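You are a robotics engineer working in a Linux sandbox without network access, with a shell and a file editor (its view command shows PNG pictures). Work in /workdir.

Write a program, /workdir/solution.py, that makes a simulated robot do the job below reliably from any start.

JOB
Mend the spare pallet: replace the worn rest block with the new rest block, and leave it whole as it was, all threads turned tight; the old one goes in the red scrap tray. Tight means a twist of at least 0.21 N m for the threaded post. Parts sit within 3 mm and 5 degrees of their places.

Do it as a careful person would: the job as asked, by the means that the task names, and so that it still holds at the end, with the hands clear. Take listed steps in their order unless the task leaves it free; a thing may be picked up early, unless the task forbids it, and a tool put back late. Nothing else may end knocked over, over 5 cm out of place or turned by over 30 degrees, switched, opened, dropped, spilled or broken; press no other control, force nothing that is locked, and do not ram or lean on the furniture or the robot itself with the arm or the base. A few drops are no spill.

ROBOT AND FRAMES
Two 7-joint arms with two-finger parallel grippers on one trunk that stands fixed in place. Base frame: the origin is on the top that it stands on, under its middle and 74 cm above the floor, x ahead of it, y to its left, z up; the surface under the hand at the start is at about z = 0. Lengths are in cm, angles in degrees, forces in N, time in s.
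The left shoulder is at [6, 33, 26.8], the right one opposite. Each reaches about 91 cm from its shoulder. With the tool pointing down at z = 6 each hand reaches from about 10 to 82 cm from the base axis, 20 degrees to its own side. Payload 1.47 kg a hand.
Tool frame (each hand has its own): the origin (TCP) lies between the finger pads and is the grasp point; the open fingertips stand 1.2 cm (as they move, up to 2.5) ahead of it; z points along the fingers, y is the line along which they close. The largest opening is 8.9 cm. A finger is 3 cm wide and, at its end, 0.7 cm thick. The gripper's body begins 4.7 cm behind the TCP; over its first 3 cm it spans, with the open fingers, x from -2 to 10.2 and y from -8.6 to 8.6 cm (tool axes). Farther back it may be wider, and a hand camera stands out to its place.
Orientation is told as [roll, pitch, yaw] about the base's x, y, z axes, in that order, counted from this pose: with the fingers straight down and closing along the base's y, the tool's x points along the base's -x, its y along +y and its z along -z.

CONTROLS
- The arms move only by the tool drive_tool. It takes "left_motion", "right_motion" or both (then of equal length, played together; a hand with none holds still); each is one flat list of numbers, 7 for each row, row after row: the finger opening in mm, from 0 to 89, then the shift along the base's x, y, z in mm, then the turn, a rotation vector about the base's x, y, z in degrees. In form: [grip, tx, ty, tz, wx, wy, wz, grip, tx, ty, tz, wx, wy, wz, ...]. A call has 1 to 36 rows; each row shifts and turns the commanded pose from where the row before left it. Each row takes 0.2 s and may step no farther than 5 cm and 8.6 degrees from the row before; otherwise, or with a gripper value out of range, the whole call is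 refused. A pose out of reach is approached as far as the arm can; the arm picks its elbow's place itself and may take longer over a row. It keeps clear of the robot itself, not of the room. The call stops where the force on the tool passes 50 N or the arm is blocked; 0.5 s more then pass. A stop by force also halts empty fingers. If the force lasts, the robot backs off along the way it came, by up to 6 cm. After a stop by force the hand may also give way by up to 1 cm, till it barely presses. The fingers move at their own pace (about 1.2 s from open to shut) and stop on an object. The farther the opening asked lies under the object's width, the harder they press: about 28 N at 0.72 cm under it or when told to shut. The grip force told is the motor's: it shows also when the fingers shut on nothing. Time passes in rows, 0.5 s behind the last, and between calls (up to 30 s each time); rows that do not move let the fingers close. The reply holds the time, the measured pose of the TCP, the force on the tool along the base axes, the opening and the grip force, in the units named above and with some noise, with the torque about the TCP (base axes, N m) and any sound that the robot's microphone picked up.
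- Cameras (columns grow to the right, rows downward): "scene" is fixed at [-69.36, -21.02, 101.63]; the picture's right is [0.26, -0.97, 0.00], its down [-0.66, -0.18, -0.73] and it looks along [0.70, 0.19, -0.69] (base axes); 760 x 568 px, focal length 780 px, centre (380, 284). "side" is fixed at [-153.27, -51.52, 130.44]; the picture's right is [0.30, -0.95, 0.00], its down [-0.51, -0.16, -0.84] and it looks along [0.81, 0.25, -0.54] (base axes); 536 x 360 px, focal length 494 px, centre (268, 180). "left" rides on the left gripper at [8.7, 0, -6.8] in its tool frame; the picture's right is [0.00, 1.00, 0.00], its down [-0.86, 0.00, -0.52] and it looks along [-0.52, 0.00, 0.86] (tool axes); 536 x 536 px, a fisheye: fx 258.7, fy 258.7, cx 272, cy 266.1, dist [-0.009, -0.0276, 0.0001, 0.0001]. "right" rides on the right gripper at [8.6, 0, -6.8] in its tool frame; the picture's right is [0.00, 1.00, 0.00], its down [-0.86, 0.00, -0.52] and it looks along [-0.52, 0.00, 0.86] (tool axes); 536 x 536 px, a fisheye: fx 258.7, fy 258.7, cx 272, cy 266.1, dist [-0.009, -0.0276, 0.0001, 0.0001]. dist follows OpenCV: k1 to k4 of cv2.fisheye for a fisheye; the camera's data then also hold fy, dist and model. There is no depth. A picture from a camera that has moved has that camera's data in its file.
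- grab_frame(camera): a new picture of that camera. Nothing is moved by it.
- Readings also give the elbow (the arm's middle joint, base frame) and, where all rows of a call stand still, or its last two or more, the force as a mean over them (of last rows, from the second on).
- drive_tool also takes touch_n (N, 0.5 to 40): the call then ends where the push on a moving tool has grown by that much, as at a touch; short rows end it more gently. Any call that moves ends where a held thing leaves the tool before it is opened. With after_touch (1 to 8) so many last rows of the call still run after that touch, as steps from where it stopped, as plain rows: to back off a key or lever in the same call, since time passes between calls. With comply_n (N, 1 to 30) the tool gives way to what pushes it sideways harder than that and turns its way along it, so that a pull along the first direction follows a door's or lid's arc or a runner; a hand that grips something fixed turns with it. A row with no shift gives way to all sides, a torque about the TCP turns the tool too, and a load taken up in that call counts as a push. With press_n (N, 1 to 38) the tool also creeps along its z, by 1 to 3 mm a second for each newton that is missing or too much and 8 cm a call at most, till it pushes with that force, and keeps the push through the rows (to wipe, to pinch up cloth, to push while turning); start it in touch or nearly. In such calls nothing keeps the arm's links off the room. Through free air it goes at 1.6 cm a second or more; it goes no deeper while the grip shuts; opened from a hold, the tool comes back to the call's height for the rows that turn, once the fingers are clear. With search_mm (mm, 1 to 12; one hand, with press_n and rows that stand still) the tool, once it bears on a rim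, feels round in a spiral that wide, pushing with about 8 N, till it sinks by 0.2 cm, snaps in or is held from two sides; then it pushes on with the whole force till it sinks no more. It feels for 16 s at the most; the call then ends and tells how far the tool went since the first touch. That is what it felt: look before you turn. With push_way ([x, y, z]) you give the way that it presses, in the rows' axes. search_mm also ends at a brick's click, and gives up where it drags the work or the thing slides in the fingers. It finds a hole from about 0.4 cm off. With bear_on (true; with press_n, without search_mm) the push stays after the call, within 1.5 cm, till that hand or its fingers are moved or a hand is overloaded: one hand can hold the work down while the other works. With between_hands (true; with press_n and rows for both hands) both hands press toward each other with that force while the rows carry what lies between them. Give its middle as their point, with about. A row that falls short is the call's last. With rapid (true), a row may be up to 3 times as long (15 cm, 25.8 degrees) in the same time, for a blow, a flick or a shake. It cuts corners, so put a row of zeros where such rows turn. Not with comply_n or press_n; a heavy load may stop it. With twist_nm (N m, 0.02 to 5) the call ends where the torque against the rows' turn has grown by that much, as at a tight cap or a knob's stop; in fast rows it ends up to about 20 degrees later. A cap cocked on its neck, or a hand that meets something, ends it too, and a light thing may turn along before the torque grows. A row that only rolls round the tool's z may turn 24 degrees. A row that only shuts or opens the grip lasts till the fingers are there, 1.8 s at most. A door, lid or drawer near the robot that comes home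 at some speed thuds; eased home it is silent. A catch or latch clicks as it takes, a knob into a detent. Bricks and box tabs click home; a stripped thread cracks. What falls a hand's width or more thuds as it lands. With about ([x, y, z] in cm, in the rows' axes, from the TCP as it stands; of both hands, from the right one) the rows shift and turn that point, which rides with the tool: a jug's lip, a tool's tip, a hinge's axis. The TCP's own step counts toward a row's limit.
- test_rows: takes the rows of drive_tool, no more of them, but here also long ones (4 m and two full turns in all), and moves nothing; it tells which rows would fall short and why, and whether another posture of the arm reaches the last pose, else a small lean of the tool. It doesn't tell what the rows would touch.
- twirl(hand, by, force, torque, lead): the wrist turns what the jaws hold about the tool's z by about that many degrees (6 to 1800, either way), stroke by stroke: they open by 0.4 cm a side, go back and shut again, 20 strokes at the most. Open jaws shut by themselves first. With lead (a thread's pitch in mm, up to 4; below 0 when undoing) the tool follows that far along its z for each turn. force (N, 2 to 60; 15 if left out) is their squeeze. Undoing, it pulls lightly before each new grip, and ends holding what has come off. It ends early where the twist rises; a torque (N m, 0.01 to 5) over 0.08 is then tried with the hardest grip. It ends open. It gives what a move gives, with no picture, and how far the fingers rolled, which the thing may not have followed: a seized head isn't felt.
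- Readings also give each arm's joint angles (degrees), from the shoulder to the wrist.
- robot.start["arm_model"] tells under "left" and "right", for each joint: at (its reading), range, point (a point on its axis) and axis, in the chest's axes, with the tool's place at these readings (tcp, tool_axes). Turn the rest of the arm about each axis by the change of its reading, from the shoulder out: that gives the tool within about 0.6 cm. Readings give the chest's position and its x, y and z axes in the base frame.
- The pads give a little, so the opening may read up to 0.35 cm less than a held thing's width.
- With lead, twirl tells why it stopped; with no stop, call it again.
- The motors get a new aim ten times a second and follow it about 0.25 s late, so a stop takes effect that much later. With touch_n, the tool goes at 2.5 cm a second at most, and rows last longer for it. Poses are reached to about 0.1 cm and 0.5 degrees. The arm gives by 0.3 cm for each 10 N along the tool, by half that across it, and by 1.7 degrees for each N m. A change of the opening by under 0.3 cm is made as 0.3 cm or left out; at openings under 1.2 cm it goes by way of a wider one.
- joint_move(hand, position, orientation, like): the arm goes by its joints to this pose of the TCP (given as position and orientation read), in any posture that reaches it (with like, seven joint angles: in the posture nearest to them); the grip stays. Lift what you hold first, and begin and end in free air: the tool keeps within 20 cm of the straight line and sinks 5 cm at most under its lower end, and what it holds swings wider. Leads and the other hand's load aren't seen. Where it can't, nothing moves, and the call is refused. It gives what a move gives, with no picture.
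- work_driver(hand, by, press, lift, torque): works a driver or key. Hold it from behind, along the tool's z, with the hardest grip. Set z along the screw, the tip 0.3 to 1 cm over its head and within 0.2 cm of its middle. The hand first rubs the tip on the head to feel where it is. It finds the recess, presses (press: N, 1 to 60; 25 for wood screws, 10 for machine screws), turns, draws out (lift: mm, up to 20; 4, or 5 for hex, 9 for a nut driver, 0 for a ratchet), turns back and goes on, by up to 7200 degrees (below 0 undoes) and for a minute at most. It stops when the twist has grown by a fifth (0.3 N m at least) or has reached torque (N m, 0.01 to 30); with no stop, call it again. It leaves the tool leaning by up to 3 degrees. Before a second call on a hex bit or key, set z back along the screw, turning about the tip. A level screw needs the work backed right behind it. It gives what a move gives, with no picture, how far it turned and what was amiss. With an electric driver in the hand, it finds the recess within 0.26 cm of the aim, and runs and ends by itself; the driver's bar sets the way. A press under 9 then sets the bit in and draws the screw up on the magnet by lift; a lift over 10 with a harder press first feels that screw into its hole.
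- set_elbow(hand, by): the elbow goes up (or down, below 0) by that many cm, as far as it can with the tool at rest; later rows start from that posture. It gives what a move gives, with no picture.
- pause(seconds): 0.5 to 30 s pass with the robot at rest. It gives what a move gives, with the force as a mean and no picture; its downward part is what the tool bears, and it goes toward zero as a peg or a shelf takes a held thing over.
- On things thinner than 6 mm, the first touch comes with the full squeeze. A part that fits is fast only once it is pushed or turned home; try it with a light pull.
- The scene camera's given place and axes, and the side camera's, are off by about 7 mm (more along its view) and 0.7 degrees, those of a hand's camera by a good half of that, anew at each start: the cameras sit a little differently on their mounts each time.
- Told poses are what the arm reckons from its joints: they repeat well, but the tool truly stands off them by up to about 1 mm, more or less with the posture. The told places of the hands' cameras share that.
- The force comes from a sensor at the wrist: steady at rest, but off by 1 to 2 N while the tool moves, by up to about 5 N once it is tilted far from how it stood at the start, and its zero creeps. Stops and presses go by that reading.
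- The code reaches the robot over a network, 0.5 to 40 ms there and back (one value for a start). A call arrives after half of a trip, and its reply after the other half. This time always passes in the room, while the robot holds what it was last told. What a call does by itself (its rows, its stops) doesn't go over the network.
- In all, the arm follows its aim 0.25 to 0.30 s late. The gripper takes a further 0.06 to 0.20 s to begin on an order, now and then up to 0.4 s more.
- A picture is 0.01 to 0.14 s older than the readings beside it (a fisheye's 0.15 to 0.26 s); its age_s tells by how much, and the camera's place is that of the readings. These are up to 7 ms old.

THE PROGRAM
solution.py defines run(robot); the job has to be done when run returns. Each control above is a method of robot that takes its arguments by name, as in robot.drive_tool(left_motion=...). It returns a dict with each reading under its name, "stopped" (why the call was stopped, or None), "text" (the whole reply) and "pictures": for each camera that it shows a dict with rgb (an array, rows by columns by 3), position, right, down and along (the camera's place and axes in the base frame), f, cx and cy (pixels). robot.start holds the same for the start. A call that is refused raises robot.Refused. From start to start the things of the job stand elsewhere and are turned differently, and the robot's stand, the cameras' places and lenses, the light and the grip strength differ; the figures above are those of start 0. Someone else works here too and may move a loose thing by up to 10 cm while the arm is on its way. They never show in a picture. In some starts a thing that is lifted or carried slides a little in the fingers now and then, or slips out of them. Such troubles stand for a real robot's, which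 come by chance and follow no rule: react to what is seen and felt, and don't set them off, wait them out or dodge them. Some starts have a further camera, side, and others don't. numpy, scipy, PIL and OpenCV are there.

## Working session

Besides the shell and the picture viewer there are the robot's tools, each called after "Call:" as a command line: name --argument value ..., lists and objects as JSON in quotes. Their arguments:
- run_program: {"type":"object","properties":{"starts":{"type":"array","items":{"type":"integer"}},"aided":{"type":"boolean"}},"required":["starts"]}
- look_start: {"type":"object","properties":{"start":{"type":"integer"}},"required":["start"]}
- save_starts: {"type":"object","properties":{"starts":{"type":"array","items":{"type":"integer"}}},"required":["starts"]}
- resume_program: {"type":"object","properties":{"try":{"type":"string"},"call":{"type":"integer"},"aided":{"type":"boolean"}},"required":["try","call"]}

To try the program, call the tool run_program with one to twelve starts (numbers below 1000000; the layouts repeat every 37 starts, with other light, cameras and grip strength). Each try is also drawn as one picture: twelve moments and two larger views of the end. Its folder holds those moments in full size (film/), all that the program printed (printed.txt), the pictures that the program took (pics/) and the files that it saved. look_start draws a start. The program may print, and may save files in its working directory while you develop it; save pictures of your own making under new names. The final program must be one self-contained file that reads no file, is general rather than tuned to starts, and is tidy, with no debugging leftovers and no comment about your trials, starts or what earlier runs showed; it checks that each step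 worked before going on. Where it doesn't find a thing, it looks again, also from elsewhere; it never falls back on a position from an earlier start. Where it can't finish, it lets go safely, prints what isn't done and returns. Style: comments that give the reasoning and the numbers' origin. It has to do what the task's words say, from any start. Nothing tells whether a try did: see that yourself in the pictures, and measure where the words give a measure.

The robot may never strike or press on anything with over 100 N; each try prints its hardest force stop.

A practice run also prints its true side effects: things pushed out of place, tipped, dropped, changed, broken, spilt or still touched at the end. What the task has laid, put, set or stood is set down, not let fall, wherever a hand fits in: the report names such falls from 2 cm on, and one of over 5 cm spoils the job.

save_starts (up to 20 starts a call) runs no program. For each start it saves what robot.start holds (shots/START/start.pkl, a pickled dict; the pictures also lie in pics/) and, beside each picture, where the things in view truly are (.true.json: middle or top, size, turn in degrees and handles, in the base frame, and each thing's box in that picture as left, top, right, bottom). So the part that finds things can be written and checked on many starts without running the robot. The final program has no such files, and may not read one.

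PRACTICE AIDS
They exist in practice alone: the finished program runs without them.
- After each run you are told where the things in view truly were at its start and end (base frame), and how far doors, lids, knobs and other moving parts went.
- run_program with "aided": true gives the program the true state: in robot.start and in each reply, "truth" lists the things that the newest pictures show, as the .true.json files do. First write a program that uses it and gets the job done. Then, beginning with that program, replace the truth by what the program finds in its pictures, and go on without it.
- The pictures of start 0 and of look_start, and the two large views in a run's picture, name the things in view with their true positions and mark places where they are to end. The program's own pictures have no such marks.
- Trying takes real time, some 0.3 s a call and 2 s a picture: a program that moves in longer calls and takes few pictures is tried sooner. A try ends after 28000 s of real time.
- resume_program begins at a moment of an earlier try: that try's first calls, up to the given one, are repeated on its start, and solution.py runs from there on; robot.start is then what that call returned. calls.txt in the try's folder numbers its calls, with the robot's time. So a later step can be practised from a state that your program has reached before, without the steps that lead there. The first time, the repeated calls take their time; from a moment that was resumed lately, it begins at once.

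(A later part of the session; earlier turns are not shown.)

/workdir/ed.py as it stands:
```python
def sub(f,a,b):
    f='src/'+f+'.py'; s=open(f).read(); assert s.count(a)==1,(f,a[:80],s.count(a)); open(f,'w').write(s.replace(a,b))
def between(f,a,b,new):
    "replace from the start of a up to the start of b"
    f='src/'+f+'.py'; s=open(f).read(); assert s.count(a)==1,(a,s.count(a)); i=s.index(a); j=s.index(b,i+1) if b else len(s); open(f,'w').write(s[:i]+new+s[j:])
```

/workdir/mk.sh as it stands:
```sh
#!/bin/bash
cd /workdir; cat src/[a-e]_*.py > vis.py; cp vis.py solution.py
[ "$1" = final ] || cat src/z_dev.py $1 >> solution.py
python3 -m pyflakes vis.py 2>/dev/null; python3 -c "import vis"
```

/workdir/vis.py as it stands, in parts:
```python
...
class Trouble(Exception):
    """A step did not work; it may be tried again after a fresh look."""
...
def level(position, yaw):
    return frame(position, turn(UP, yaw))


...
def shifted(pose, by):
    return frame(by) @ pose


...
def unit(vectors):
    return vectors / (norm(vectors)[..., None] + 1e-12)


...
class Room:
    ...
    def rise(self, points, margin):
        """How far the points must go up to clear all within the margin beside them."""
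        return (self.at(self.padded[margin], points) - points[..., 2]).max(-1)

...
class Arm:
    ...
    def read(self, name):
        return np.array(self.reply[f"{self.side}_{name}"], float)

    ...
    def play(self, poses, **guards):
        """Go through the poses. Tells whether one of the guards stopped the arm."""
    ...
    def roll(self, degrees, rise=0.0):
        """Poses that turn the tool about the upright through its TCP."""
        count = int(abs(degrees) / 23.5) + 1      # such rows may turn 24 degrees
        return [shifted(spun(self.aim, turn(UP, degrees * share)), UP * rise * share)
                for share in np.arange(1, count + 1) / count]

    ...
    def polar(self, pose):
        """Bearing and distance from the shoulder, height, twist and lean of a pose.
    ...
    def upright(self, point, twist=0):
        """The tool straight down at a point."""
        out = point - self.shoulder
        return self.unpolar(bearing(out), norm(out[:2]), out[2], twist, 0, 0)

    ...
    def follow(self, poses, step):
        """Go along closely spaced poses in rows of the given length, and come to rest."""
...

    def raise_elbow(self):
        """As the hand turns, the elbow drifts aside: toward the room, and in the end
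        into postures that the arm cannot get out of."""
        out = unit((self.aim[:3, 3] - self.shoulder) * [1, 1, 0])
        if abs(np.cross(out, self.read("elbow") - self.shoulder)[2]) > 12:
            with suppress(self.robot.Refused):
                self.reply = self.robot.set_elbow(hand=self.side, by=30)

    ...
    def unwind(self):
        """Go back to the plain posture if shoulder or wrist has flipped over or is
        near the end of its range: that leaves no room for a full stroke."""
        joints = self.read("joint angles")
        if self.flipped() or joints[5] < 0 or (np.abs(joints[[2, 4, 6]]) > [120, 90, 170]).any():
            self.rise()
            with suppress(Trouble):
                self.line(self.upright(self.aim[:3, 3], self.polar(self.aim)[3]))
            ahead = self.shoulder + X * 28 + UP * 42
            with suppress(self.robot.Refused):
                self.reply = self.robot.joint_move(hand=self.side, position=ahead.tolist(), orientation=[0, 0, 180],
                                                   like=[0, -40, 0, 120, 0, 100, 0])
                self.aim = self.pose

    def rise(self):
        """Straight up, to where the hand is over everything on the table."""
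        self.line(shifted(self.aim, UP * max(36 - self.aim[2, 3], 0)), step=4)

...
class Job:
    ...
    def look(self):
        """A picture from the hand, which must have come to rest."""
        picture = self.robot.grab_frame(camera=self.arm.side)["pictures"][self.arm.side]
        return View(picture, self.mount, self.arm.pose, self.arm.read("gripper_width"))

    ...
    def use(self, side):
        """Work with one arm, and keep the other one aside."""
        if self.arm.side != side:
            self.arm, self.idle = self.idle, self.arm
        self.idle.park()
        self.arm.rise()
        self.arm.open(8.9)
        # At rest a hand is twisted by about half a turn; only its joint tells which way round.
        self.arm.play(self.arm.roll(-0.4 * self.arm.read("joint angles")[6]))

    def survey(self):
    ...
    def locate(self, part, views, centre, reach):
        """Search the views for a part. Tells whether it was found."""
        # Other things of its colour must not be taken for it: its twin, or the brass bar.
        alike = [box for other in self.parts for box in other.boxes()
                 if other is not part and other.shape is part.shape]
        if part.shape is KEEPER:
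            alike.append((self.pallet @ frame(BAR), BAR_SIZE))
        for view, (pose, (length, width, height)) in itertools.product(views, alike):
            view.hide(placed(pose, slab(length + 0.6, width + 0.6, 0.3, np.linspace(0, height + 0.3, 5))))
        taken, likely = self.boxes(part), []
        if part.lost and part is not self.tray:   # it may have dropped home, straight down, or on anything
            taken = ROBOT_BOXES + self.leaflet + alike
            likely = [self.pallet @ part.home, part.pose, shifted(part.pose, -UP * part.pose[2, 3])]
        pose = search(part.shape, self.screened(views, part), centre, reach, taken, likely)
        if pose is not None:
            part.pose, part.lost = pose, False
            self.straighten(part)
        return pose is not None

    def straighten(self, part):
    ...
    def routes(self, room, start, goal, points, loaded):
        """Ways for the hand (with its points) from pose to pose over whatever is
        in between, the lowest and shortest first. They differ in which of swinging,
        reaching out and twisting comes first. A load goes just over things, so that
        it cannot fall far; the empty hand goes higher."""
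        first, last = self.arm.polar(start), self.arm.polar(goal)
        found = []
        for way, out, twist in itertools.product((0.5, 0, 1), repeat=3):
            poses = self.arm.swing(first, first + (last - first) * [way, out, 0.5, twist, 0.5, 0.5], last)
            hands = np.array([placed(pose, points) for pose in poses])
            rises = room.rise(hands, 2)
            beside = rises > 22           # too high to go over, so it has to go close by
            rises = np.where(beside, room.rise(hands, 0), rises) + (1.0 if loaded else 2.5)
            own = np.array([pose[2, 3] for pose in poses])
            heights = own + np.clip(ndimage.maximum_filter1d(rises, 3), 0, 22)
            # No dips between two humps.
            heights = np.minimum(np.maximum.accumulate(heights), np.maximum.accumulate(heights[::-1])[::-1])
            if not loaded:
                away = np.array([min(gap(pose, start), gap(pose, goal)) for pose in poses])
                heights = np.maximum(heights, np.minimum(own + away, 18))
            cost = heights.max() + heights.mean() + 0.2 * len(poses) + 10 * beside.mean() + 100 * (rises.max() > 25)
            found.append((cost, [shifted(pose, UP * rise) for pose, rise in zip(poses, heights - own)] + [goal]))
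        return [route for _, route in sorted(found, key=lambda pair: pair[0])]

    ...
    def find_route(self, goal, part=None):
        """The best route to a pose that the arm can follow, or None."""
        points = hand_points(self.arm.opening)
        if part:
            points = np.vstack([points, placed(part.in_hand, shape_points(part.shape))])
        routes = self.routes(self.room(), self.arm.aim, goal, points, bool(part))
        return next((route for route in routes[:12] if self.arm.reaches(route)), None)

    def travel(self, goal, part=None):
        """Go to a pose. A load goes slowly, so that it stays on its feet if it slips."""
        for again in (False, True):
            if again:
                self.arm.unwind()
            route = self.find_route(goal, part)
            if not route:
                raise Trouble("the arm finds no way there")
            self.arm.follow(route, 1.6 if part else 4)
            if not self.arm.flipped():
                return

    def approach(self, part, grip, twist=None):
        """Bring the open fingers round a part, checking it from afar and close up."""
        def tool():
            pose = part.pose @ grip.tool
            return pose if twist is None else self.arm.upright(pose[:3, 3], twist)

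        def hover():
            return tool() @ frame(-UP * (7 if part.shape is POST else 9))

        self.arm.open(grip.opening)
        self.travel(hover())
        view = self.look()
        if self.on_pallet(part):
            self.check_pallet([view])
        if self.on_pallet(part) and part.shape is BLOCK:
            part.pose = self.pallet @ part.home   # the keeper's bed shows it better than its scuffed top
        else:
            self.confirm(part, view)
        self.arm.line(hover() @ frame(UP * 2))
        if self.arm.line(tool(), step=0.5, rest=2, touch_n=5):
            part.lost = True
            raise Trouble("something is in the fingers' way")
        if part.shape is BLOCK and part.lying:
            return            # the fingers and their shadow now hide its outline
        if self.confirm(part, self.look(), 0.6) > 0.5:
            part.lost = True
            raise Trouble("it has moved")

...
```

```bash
cd /workdir && cat > e1.py <<'EOF'
from ed import *
between('d_arm','''    def raise_elbow(self):''','''            self.rise()
            with suppress(Trouble):''','''    def raise_elbow(self, aside=12):
        """As the hand turns, the elbow drifts aside: toward the room, and in the end
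        into postures that the arm cannot get out of."""
        out = unit((self.aim[:3, 3] - self.shoulder) * [1, 1, 0])
        if abs(np.cross(out, self.read("elbow") - self.shoulder)[2]) > aside:
            with suppress(self.robot.Refused):
                self.reply = self.robot.set_elbow(hand=self.side, by=30)

    def passes_upright(self, start, goal):
        """Whether the upper arm passes the upright between two poses of the tool, 35
        to 45 cm out. Unless the elbow is then in line, the shoulder flips round,
        and near the arm's column a flipped one lets the elbow sink to the table."""
        near, far = sorted(self.polar(pose)[1] for pose in (start, goal))
        return near < 45 and far > 35 and far - near > 4

    def flipped(self):
        return abs(self.read("joint angles")[2]) > 90

    def unwind(self):
        """Go back to the plain posture if shoulder or wrist has flipped over or is
        near the end of its range: that leaves no room for a full stroke."""
        joints = self.read("joint angles")
        if self.flipped() or abs(joints[4]) > 90 or joints[5] < 0 or abs(joints[6]) > 170:
''')
between('e_job','''    def travel(self, goal, part=None):''','''    def approach(self''','''    def travel(self, goal, part=None):
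        """Go to a pose. A load goes slowly, so that it stays on its feet if it slips."""
        if self.arm.passes_upright(self.arm.aim, goal) and not self.arm.flipped():
            self.arm.raise_elbow(3)
        route = self.find_route(goal, part)
        if not route:
            raise Trouble("the arm finds no way there")
        self.arm.follow(route, 1.6 if part else 4)

''')
sub('e_job','''        self.travel(hover())
        view = self.look()
''','''        self.travel(hover())
        if self.arm.flipped():        # this can only be undone with empty fingers
            self.arm.unwind()
            self.travel(hover())
        view = self.look()
''')
sub('e_job','''        first, last = self.arm.polar(start), self.arm.polar(goal)
        found = []
''','''        first, last = self.arm.polar(start), self.arm.polar(goal)
        # Twisting pushes the elbow out of line, so it should wait till after the upright.
        early_twist = self.arm.passes_upright(start, goal) * min(abs(last[3] - first[3]) / 5, 10)
        found = []
''')
sub('e_job','''            found.append((cost, [shifted(pose''','''            cost += early_twist * ((out, twist) != (1, 0))
            found.append((cost, [shifted(pose''')
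sub('e_job','''        # At rest a hand is twisted by about half a turn; only its joint tells which way round.
        self.arm.play(self.arm.roll(-0.4 * self.arm.read("joint angles")[6]))
''','''        # At rest a hand is twisted by about half a turn, and only joint 7 tells which
        # way round. The right arm is the left one's mirror image.
        twist = self.arm.read("joint angles")[6] * (1 if side == "left" else -1)
        self.arm.play(self.arm.roll(-0.4 * twist))
''')
sub('e_job','''        if pose is not None:
            part.pose, part.lost = pose, False
''','''        if pose is not None:
            if part.lost and pose[:3, 0] @ part.pose[:3, 0] < 0:      # of two like turns, the nearer
                pose = pose @ level([0, 0, 0], 180)
            part.pose, part.lost = pose, False
''')
EOF
python3 e1.py; ./mk.sh; awk 'length>120' vis.py
```

```text
(no output)
```

Call:
run_program --starts '[105,106,116,121,122,123,124,125,126,127,128,129]' --aided true

```text
start 105: the program ran to its end; ended at 687 s after 444 calls; force stops 0; side effects: none; picture: runs/038_start105/film.png
truly, at the start (base frame, cm): new rest block middle [9.8, 9.7, 3.3], turned 164.0 degrees; keeper plate middle [23.5, 26.0, 4.1], turned -135.0 degrees; threaded post middle [27.7, 30.3, 11.5], turned -135.0 degrees; threaded post middle [19.2, 21.8, 11.5], turned -135.0 degrees; worn rest block middle [23.5, 26.0, 5.7], turned -135.0 degrees; red scrap tray top [15.7, -6.4, 0.4], turned -148.0 degrees; post stand middle [32.7, 49.0, 1.5], turned -126.0 degrees
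truly, at the end (base frame, cm): new rest block middle [23.4, 26.1, 5.7], turned -135.0 degrees; keeper plate middle [23.4, 26.2, 4.1], turned -135.0 degrees; threaded post middle [27.7, 30.3, 11.4], turned -130.0 degrees; threaded post middle [19.2, 21.8, 11.4], turned -177.0 degrees; worn rest block middle [15.6, -6.1, 3.7], turned 152.0 degrees; red scrap tray top [15.7, -6.4, 0.4], turned -148.0 degrees; spare pallet middle [27.2, 22.4, 3.0], turned -135.0 degrees; post stand middle [32.7, 49.0, 1.5], turned -126.0 degrees; leaflet middle [57.2, 9.3, 13.3], turned -144.0 degrees; scrap tray middle [15.7, -6.4, 2.5], turned -148.0 degrees
The pallet is mended.

start 106: the program ran to its end; ended at 753 s after 448 calls; force stops 0; side effects: none; picture: runs/038_start106/film.png
truly, at the start (base frame, cm): new rest block middle [24.5, -49.2, 3.3], turned -105.0 degrees; keeper plate middle [27.0, -29.6, 4.1], turned -45.0 degrees; threaded post middle [22.8, -25.3, 11.5], turned -45.0 degrees; threaded post middle [31.3, -33.8, 11.5], turned -45.0 degrees; worn rest block middle [27.0, -29.6, 5.7], turned -45.0 degrees; red scrap tray top [60.0, -40.1, 0.4], turned -62.0 degrees; leaflet middle [44.5, -1.6, 13.3], turned -29.0 degrees; scrap tray middle [60.0, -40.1, 2.5], turned -62.0 degrees; spare pallet middle [30.7, -25.8, 3.0], turned -45.0 degrees; post stand middle [12.1, -13.8, 1.5], turned -27.0 degrees
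truly, at the end (base frame, cm): new rest block middle [27.0, -29.6, 5.7], turned -45.0 degrees; keeper plate middle [27.0, -29.6, 4.1], turned -45.0 degrees; threaded post middle [22.7, -25.3, 11.4], turned -99.0 degrees; threaded post middle [31.2, -33.8, 11.4], turned -138.0 degrees; worn rest block middle [60.0, -40.2, 3.7], turned -3.0 degrees; red scrap tray top [60.0, -40.1, 0.4], turned -62.0 degrees; spare pallet middle [30.7, -25.9, 3.0], turned -45.0 degrees; post stand middle [12.1, -13.8, 1.5], turned -27.0 degrees; leaflet middle [44.5, -1.6, 13.3], turned -29.0 degrees; scrap tray middle [60.0, -40.1, 2.5], turned -62.0 degrees
The pallet is mended.

start 116: the program ran to its end; ended at 667 s after 423 calls; force stops 0; side effects: none; picture: runs/038_start116/film.png
truly, at the start (base frame, cm): new rest block middle [28.9, -39.8, 3.3], turned -77.0 degrees; keeper plate middle [27.0, -22.5, 4.1], turned -45.0 degrees; threaded post middle [22.8, -18.2, 11.5], turned -45.0 degrees; threaded post middle [31.3, -26.7, 11.5], turned -45.0 degrees; worn rest block middle [27.0, -22.5, 5.7], turned -45.0 degrees; red scrap tray top [53.6, -39.4, 0.4], turned -62.0 degrees; scrap tray middle [53.6, -39.4, 2.5], turned -62.0 degrees; leaflet middle [59.7, 2.0, 13.3], turned -45.0 degrees; spare pallet middle [30.7, -18.8, 3.0], turned -45.0 degrees; post stand middle [13.3, -5.6, 1.5], turned -51.0 degrees
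truly, at the end (base frame, cm): new rest block middle [27.0, -22.5, 5.7], turned -45.0 degrees; keeper plate middle [27.0, -22.4, 4.1], turned -45.0 degrees; threaded post middle [22.8, -18.2, 11.4], turned -81.0 degrees; threaded post middle [31.3, -26.7, 11.4], turned -122.0 degrees; worn rest block middle [53.4, -39.4, 3.7], turned -2.0 degrees; red scrap tray top [53.6, -39.4, 0.4], turned -62.0 degrees; spare pallet middle [30.7, -18.8, 3.0], turned -45.0 degrees; post stand middle [13.3, -5.6, 1.5], turned -51.0 degrees; scrap tray middle [53.6, -39.4, 2.5], turned -62.0 degrees; leaflet middle [59.7, 2.0, 13.3], turned -45.0 degrees
The pallet is mended.

start 121: the program ran to its end; ended at 702 s after 444 calls; force stops 0; side effects: none; picture: runs/038_start121/film.png
truly, at the start (base frame, cm): new rest block middle [33.3, -47.0, 3.3], turned 52.0 degrees; keeper plate middle [27.0, -22.5, 4.1], turned -45.0 degrees; threaded post middle [22.8, -18.2, 11.5], turned -45.0 degrees; threaded post middle [31.3, -26.7, 11.5], turned -45.0 degrees; worn rest block middle [27.0, -22.5, 5.7], turned -45.0 degrees; red scrap tray top [51.5, -34.6, 0.4], turned -65.0 degrees; leaflet middle [58.7, -3.6, 13.3], turned -40.0 degrees; scrap tray middle [51.5, -34.6, 2.5], turned -65.0 degrees; spare pallet middle [30.7, -18.8, 3.0], turned -45.0 degrees; post stand middle [15.7, -1.2, 1.5], turned -75.0 degrees
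truly, at the end (base frame, cm): new rest block middle [27.0, -22.4, 5.7], turned 135.0 degrees; keeper plate middle [26.9, -22.5, 4.1], turned -45.0 degrees; threaded post middle [22.8, -18.2, 11.4], turned -82.0 degrees; threaded post middle [31.2, -26.7, 11.4], turned -122.0 degrees; worn rest block middle [51.2, -34.5, 3.7], turned -155.0 degrees; red scrap tray top [51.5, -34.6, 0.4], turned -65.0 degrees; spare pallet middle [30.7, -18.7, 3.0], turned -45.0 degrees; post stand middle [15.7, -1.2, 1.5], turned -75.0 degrees; scrap tray middle [51.5, -34.6, 2.5], turned -65.0 degrees; leaflet middle [58.7, -3.6, 13.3], turned -40.0 degrees
The pallet is mended.

start 122: the program ran to its end; ended at 777 s after 537 calls; force stops 0; side effects: none; picture: runs/038_start122/film.png
truly, at the start (base frame, cm): new rest block middle [13.5, 12.6, 3.3], turned 92.0 degrees; keeper plate middle [27.0, 29.6, 4.1], turned -135.0 degrees; threaded post middle [31.3, 33.8, 11.5], turned -135.0 degrees; threaded post middle [22.8, 25.3, 11.5], turned -135.0 degrees; worn rest block middle [27.0, 29.6, 5.7], turned -135.0 degrees; red scrap tray top [21.7, -6.7, 0.4], turned -123.0 degrees; post stand middle [47.4, 41.2, 1.5], turned -116.0 degrees; spare pallet middle [30.7, 25.8, 3.0], turned -135.0 degrees; scrap tray middle [21.7, -6.7, 2.5], turned -123.0 degrees
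truly, at the end (base frame, cm): new rest block middle [27.0, 29.5, 5.7], turned -135.0 degrees; keeper plate middle [27.0, 29.6, 4.1], turned -135.0 degrees; threaded post middle [31.3, 33.8, 11.4], turned -75.0 degrees; threaded post middle [22.8, 25.3, 11.4], turned -162.0 degrees; worn rest block middle [22.0, -6.6, 3.7], turned 147.0 degrees; red scrap tray top [21.7, -6.7, 0.4], turned -123.0 degrees; spare pallet middle [30.7, 25.8, 3.0], turned -135.0 degrees; post stand middle [47.4, 41.2, 1.5], turned -116.0 degrees; leaflet middle [52.3, 9.1, 13.3], turned -137.0 degrees; scrap tray middle [21.7, -6.7, 2.5], turned -123.0 degrees
Trouble to take post 1 off: it is stuck.
Trouble to take post 1 off: it is stuck.
Trouble to take the keeper plate off: it slipped out of the fingers.
The pallet is mended.

start 123: the program ran to its end; ended at 689 s after 448 calls; force stops 0; side effects: none; picture: runs/038_start123/film.png
truly, at the start (base frame, cm): new rest block middle [7.9, 19.1, 3.3], turned -44.0 degrees; keeper plate middle [27.0, 29.6, 4.1], turned -135.0 degrees; threaded post middle [31.3, 33.8, 11.5], turned -135.0 degrees; threaded post middle [22.8, 25.3, 11.5], turned -135.0 degrees; worn rest block middle [27.0, 29.6, 5.7], turned -135.0 degrees; red scrap tray top [15.9, 5.1, 0.4], turned -127.0 degrees; post stand middle [40.2, 51.0, 1.5], turned -122.0 degrees; spare pallet middle [30.7, 25.8, 3.0], turned -135.0 degrees
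truly, at the end (base frame, cm): new rest block middle [27.0, 29.6, 5.7], turned 45.0 degrees; keeper plate middle [27.0, 29.6, 4.1], turned -135.0 degrees; threaded post middle [31.2, 33.8, 11.4], turned -121.0 degrees; threaded post middle [22.8, 25.3, 11.4], turned -164.0 degrees; worn rest block middle [16.0, 5.3, 3.7], turned 143.0 degrees; red scrap tray top [15.9, 5.1, 0.4], turned -127.0 degrees; spare pallet middle [30.7, 25.8, 3.0], turned -135.0 degrees; leaflet middle [52.9, 14.1, 13.3], turned -144.0 degrees; post stand middle [40.2, 51.0, 1.5], turned -122.0 degrees; scrap tray middle [15.9, 5.1, 2.5], turned -127.0 degrees
The pallet is mended.

start 124: the program ran to its end; ended at 723 s after 461 calls; force stops 0; side effects: none; picture: runs/038_start124/film.png
truly, at the start (base frame, cm): new rest block middle [36.9, -50.3, 3.3], turned -36.0 degrees; keeper plate middle [27.0, -29.6, 4.1], turned -45.0 degrees; threaded post middle [22.8, -25.3, 11.5], turned -45.0 degrees; threaded post middle [31.3, -33.8, 11.5], turned -45.0 degrees; worn rest block middle [27.0, -29.6, 5.7], turned -45.0 degrees; red scrap tray top [59.1, -46.5, 0.4], turned -21.0 degrees; leaflet middle [53.1, 0.4, 13.3], turned -42.0 degrees; spare pallet middle [30.7, -25.8, 3.0], turned -45.0 degrees; scrap tray middle [59.1, -46.5, 2.5], turned -21.0 degrees
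truly, at the end (base frame, cm): new rest block middle [27.0, -29.6, 5.7], turned -45.0 degrees; keeper plate middle [27.1, -29.6, 4.1], turned -45.0 degrees; threaded post middle [22.7, -25.3, 11.4], turned -108.0 degrees; threaded post middle [31.2, -33.8, 11.4], turned -137.0 degrees; worn rest block middle [59.0, -46.4, 3.7], turned -81.0 degrees; red scrap tray top [59.1, -46.5, 0.4], turned -21.0 degrees; spare pallet middle [30.7, -25.9, 3.0], turned -45.0 degrees; post stand middle [8.1, -9.6, 1.5], turned -28.0 degrees; leaflet middle [53.1, 0.4, 13.3], turned -42.0 degrees; scrap tray middle [59.1, -46.5, 2.5], turned -21.0 degrees
Trouble to put the worn block in the tray: it slipped out of the fingers.
The pallet is mended.

start 125: the program ran to its end; ended at 700 s after 447 calls; force stops 0; side effects: none; picture: runs/038_start125/film.png
truly, at the start (base frame, cm): new rest block middle [23.0, -41.1, 3.3], turned 41.0 degrees; keeper plate middle [27.0, -29.6, 4.1], turned -45.0 degrees; threaded post middle [22.8, -25.3, 11.5], turned -45.0 degrees; threaded post middle [31.3, -33.8, 11.5], turned -45.0 degrees; worn rest block middle [27.0, -29.6, 5.7], turned -45.0 degrees; red scrap tray top [56.2, -45.8, 0.4], turned -77.0 degrees; leaflet middle [45.3, 1.0, 13.3], turned -25.0 degrees; scrap tray middle [56.2, -45.8, 2.5], turned -77.0 degrees; spare pallet middle [30.7, -25.8, 3.0], turned -45.0 degrees
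truly, at the end (base frame, cm): new rest block middle [27.0, -29.6, 5.7], turned -45.0 degrees; keeper plate middle [27.1, -29.6, 4.1], turned -45.0 degrees; threaded post middle [22.8, -25.3, 11.4], turned -99.0 degrees; threaded post middle [31.2, -33.8, 11.4], turned -138.0 degrees; worn rest block middle [56.1, -45.8, 3.7], turned -17.0 degrees; red scrap tray top [56.2, -45.8, 0.4], turned -77.0 degrees; spare pallet middle [30.7, -25.9, 3.0], turned -45.0 degrees; post stand middle [8.5, -13.7, 1.5], turned -80.0 degrees; leaflet middle [45.3, 1.0, 13.3], turned -25.0 degrees; scrap tray middle [56.2, -45.8, 2.5], turned -77.0 degrees
The pallet is mended.

start 126: the program ran to its end; ended at 910 s after 616 calls; force stops 0; side effects: none; picture: runs/038_start126/film.png
truly, at the start (base frame, cm): new rest block middle [11.0, 4.5, 3.3], turned 48.0 degrees; keeper plate middle [27.0, 22.5, 4.1], turned -135.0 degrees; threaded post middle [31.3, 26.7, 11.5], turned -135.0 degrees; threaded post middle [22.8, 18.2, 11.5], turned -135.0 degrees; worn rest block middle [27.0, 22.5, 5.7], turned -135.0 degrees; red scrap tray top [14.7, -11.5, 0.4], turned -137.0 degrees; post stand middle [53.3, 30.6, 1.5], turned -119.0 degrees; spare pallet middle [30.7, 18.8, 3.0], turned -135.0 degrees; leaflet middle [51.0, -4.3, 13.3], turned -139.0 degrees; scrap tray middle [14.7, -11.5, 2.5], turned -137.0 degrees
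truly, at the end (base frame, cm): new rest block middle [27.0, 22.5, 5.7], turned 45.0 degrees; keeper plate middle [27.0, 22.5, 4.1], turned -135.0 degrees; threaded post middle [31.2, 26.7, 11.4], turned -130.0 degrees; threaded post middle [22.7, 18.2, 11.4], turned 180.0 degrees; worn rest block middle [14.9, -11.5, 3.7], turned 133.0 degrees; red scrap tray top [14.7, -11.5, 0.4], turned -137.0 degrees; spare pallet middle [30.7, 18.8, 3.0], turned -135.0 degrees; post stand middle [53.3, 30.6, 1.5], turned -119.0 degrees; leaflet middle [51.0, -4.3, 13.3], turned -139.0 degrees; scrap tray middle [14.7, -11.5, 2.5], turned -137.0 degrees
Trouble to take post 1 off: it is stuck.
Trouble to take post 1 off: it is stuck.
Trouble to take post 1 off: it is stuck.
Trouble to take post 1 off: it is stuck.
Trouble to take post 1 off: it is stuck.
The pallet is mended.

start 127: the program ran to its end; ended at 510 s after 300 calls; force stops 0; side effects: none; picture: runs/038_start127/film.png
truly, at the start (base frame, cm): new rest block middle [25.2, -41.3, 3.3], turned 127.0 degrees; keeper plate middle [27.0, -29.6, 4.1], turned -45.0 degrees; threaded post middle [22.8, -25.3, 11.5], turned -45.0 degrees; threaded post middle [31.3, -33.8, 11.5], turned -45.0 degrees; worn rest block middle [27.0, -29.6, 5.7], turned -45.0 degrees; red scrap tray top [53.3, -52.1, 0.4], turned -56.0 degrees; leaflet middle [45.1, -7.0, 13.3], turned -47.0 degrees; scrap tray middle [53.3, -52.1, 2.5], turned -56.0 degrees; spare pallet middle [30.7, -25.8, 3.0], turned -45.0 degrees; post stand middle [12.4, -5.5, 1.5], turned -65.0 degrees
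truly, at the end (base frame, cm): new rest block middle [25.3, -41.8, 3.3], turned 130.0 degrees; keeper plate middle [31.8, -50.5, 0.5], turned 15.0 degrees; threaded post middle [17.0, -11.6, 6.9], turned 0.0 degrees; threaded post middle [46.8, -38.5, 6.9], turned -60.0 degrees; worn rest block middle [18.5, -35.8, 2.2], turned -31.0 degrees; red scrap tray top [53.3, -52.1, 0.4], turned -56.0 degrees; spare pallet middle [30.7, -25.8, 3.0], turned -45.0 degrees
Trouble to put the worn block in the tray: it slipped out of the fingers.
Trouble to put the worn block in the tray: the hand could not get round it.
Trouble to put the worn block in the tray: the hand could not get round it.
Trouble to put the worn block in the tray: the hand could not get round it.
Trouble to put the worn block in the tray: the hand could not get round it.
Trouble to put the worn block in the tray: the hand could not get round it.
Trouble to put the worn block in the tray: the hand could not get round it.
Not done: put the worn block in the tray, and all after it (the hand could not get round it).

start 128: the program ran to its end; ended at 690 s after 448 calls; force stops 0; side effects: none; picture: runs/038_start128/film.png
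truly, at the start (base frame, cm): new rest block middle [7.9, 12.4, 3.3], turned 85.0 degrees; keeper plate middle [27.0, 29.6, 4.1], turned -135.0 degrees; threaded post middle [31.3, 33.8, 11.5], turned -135.0 degrees; threaded post middle [22.8, 25.3, 11.5], turned -135.0 degrees; worn rest block middle [27.0, 29.6, 5.7], turned -135.0 degrees; red scrap tray top [19.5, -5.5, 0.4], turned -156.0 degrees; post stand middle [50.6, 42.3, 1.5], turned -118.0 degrees; spare pallet middle [30.7, 25.8, 3.0], turned -135.0 degrees; scrap tray middle [19.5, -5.5, 2.5], turned -156.0 degrees; leaflet middle [53.7, 10.0, 13.3], turned -126.0 degrees
truly, at the end (base frame, cm): new rest block middle [27.0, 29.6, 5.7], turned -135.0 degrees; keeper plate middle [26.9, 29.6, 4.1], turned -135.0 degrees; threaded post middle [31.2, 33.8, 11.4], turned -117.0 degrees; threaded post middle [22.7, 25.3, 11.4], turned -161.0 degrees; worn rest block middle [19.5, -5.2, 3.7], turned 144.0 degrees; red scrap tray top [19.5, -5.5, 0.4], turned -156.0 degrees; spare pallet middle [30.7, 25.9, 3.0], turned -135.0 degrees; leaflet middle [53.7, 10.0, 13.3], turned -126.0 degrees; post stand middle [50.6, 42.3, 1.5], turned -118.0 degrees; scrap tray middle [19.5, -5.5, 2.5], turned -156.0 degrees
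The pallet is mended.

start 129: the program ran to its end; ended at 736 s after 485 calls; force stops 0; side effects: none; picture: runs/038_start129/film.png
truly, at the start (base frame, cm): new rest block middle [3.9, 10.9, 3.3], turned -8.0 degrees; keeper plate middle [27.0, 22.5, 4.1], turned -135.0 degrees; threaded post middle [31.3, 26.7, 11.5], turned -135.0 degrees; threaded post middle [22.8, 18.2, 11.5], turned -135.0 degrees; worn rest block middle [27.0, 22.5, 5.7], turned -135.0 degrees; red scrap tray top [13.4, -8.9, 0.4], turned -158.0 degrees; post stand middle [42.9, 39.3, 1.5], turned -120.0 degrees; spare pallet middle [30.7, 18.8, 3.0], turned -135.0 degrees
truly, at the end (base frame, cm): new rest block middle [27.0, 22.5, 5.7], turned 45.0 degrees; keeper plate middle [27.0, 22.5, 4.1], turned -135.0 degrees; threaded post middle [31.3, 26.8, 11.4], turned -140.0 degrees; threaded post middle [22.8, 18.3, 11.4], turned -78.0 degrees; worn rest block middle [13.3, -8.6, 3.7], turned 112.0 degrees; red scrap tray top [13.4, -8.9, 0.4], turned -158.0 degrees; spare pallet middle [30.7, 18.9, 3.0], turned -135.0 degrees; post stand middle [42.9, 39.3, 1.5], turned -120.0 degrees; leaflet middle [59.8, 1.1, 13.3], turned -136.0 degrees; scrap tray middle [13.4, -8.9, 2.5], turned -158.0 degrees
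Trouble to take post 2 off: it is stuck.
The pallet is mended.
```

```bash
cd /workdir; ls; wc -l src/*.py; cat lg.sh sm.sh mk.sh
```

```text
M.pkl
cam.py
corr2.npy
crop.py
dv.py
e1.py
e2.py
e3.py
e4.py
e5.py
e6.py
ed.py
hdr.py
lay.txt
layouts.py
lg.sh
lib0.py
lib1.py
mast.npy
mk.sh
mkd.sh
mkdrop.py
mont.py
pA.py
pal2.npy
pics
pl.sh
probe.py
probe_dis.py
runs
shots
showp.py
sm.sh
solution.py
src
src_021
start0
t1.py
t10.py
t11.py
t2.py
t3.py
t4.py
t5.py
t6.py
t7.py
t8.py
t9.py
tab.py
tq.py
u1.py
u10.py
u11.py
u12.py
u13.py
u14.py
u15.py
u16.py
u17.py
u18.py
u19.py
u2.py
u20.py
u21.py
u22.py
u23.py
u24.py
u3.py
u4.py
u5.py
u6.py
u7.py
u8.py
u9.py
v
vis.py
x_drop.py
x_head.py
x_probe.py
x_tmp.py
  160 src/a_head.py
  386 src/b_vis.py
  117 src/c_room.py
  224 src/d_arm.py
  864 src/e_job.py
   70 src/z_dev.py
 1821 total
#!/bin/bash
# compact log: ./lg.sh dir [from] [to]
f=runs/$1/log.txt
awk -v a=${2:-0} -v b=${3:-99999} '/^  #/{n=substr($1,2)+0} n>=a && n<=b' $f | grep -v 'test_rows' | sed -e 's/ q \[.*\] / /; s/ q \[[^]]*\]//; s/, / /g; s/  */ /g' | cut -c1-${W:-200}
#!/bin/bash
# summary of drops and troubles
for d in runs/$1*; do echo "== $d"; grep -E '^(DROP|TROUBLE|< recover|TRUTH|> drag|Traceback|[A-Za-z]*Error)|left the tool' $d/log.txt | python3 -c "
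import sys,re,numpy as np
for l in sys.stdin:
    l=re.sub(r' +',' ',l.strip()).replace(', ',' ')
    if l.startswith('TRUTH'):
        m=np.array(re.search(r'\[(.*?)\]',l).group(1).split(),float)
        T=re.findall(r'(\w+) ?\[([^\]]*)\](y\S+)',l[l.index(']')+1:])
        if T:
            t=min(T,key=lambda t:np.linalg.norm(np.array(t[1].split(),float)-m)); print('   truth',t[0],t[2],'err',np.round(m-np.array(t[1].split(),float),1))
    elif 'left the tool' in l: print(' NATURAL',l[:60])
    else: print(' '+l[:90].replace('= None',''))
" | uniq -c | sed 's/^ *1 //' | head -${N:-40}; done
#!/bin/bash
cd /workdir; cat src/[a-e]_*.py > vis.py; cp vis.py solution.py
[ "$1" = final ] || cat src/z_dev.py $1 >> solution.py
python3 -m pyflakes vis.py 2>/dev/null; python3 -c "import vis"
```

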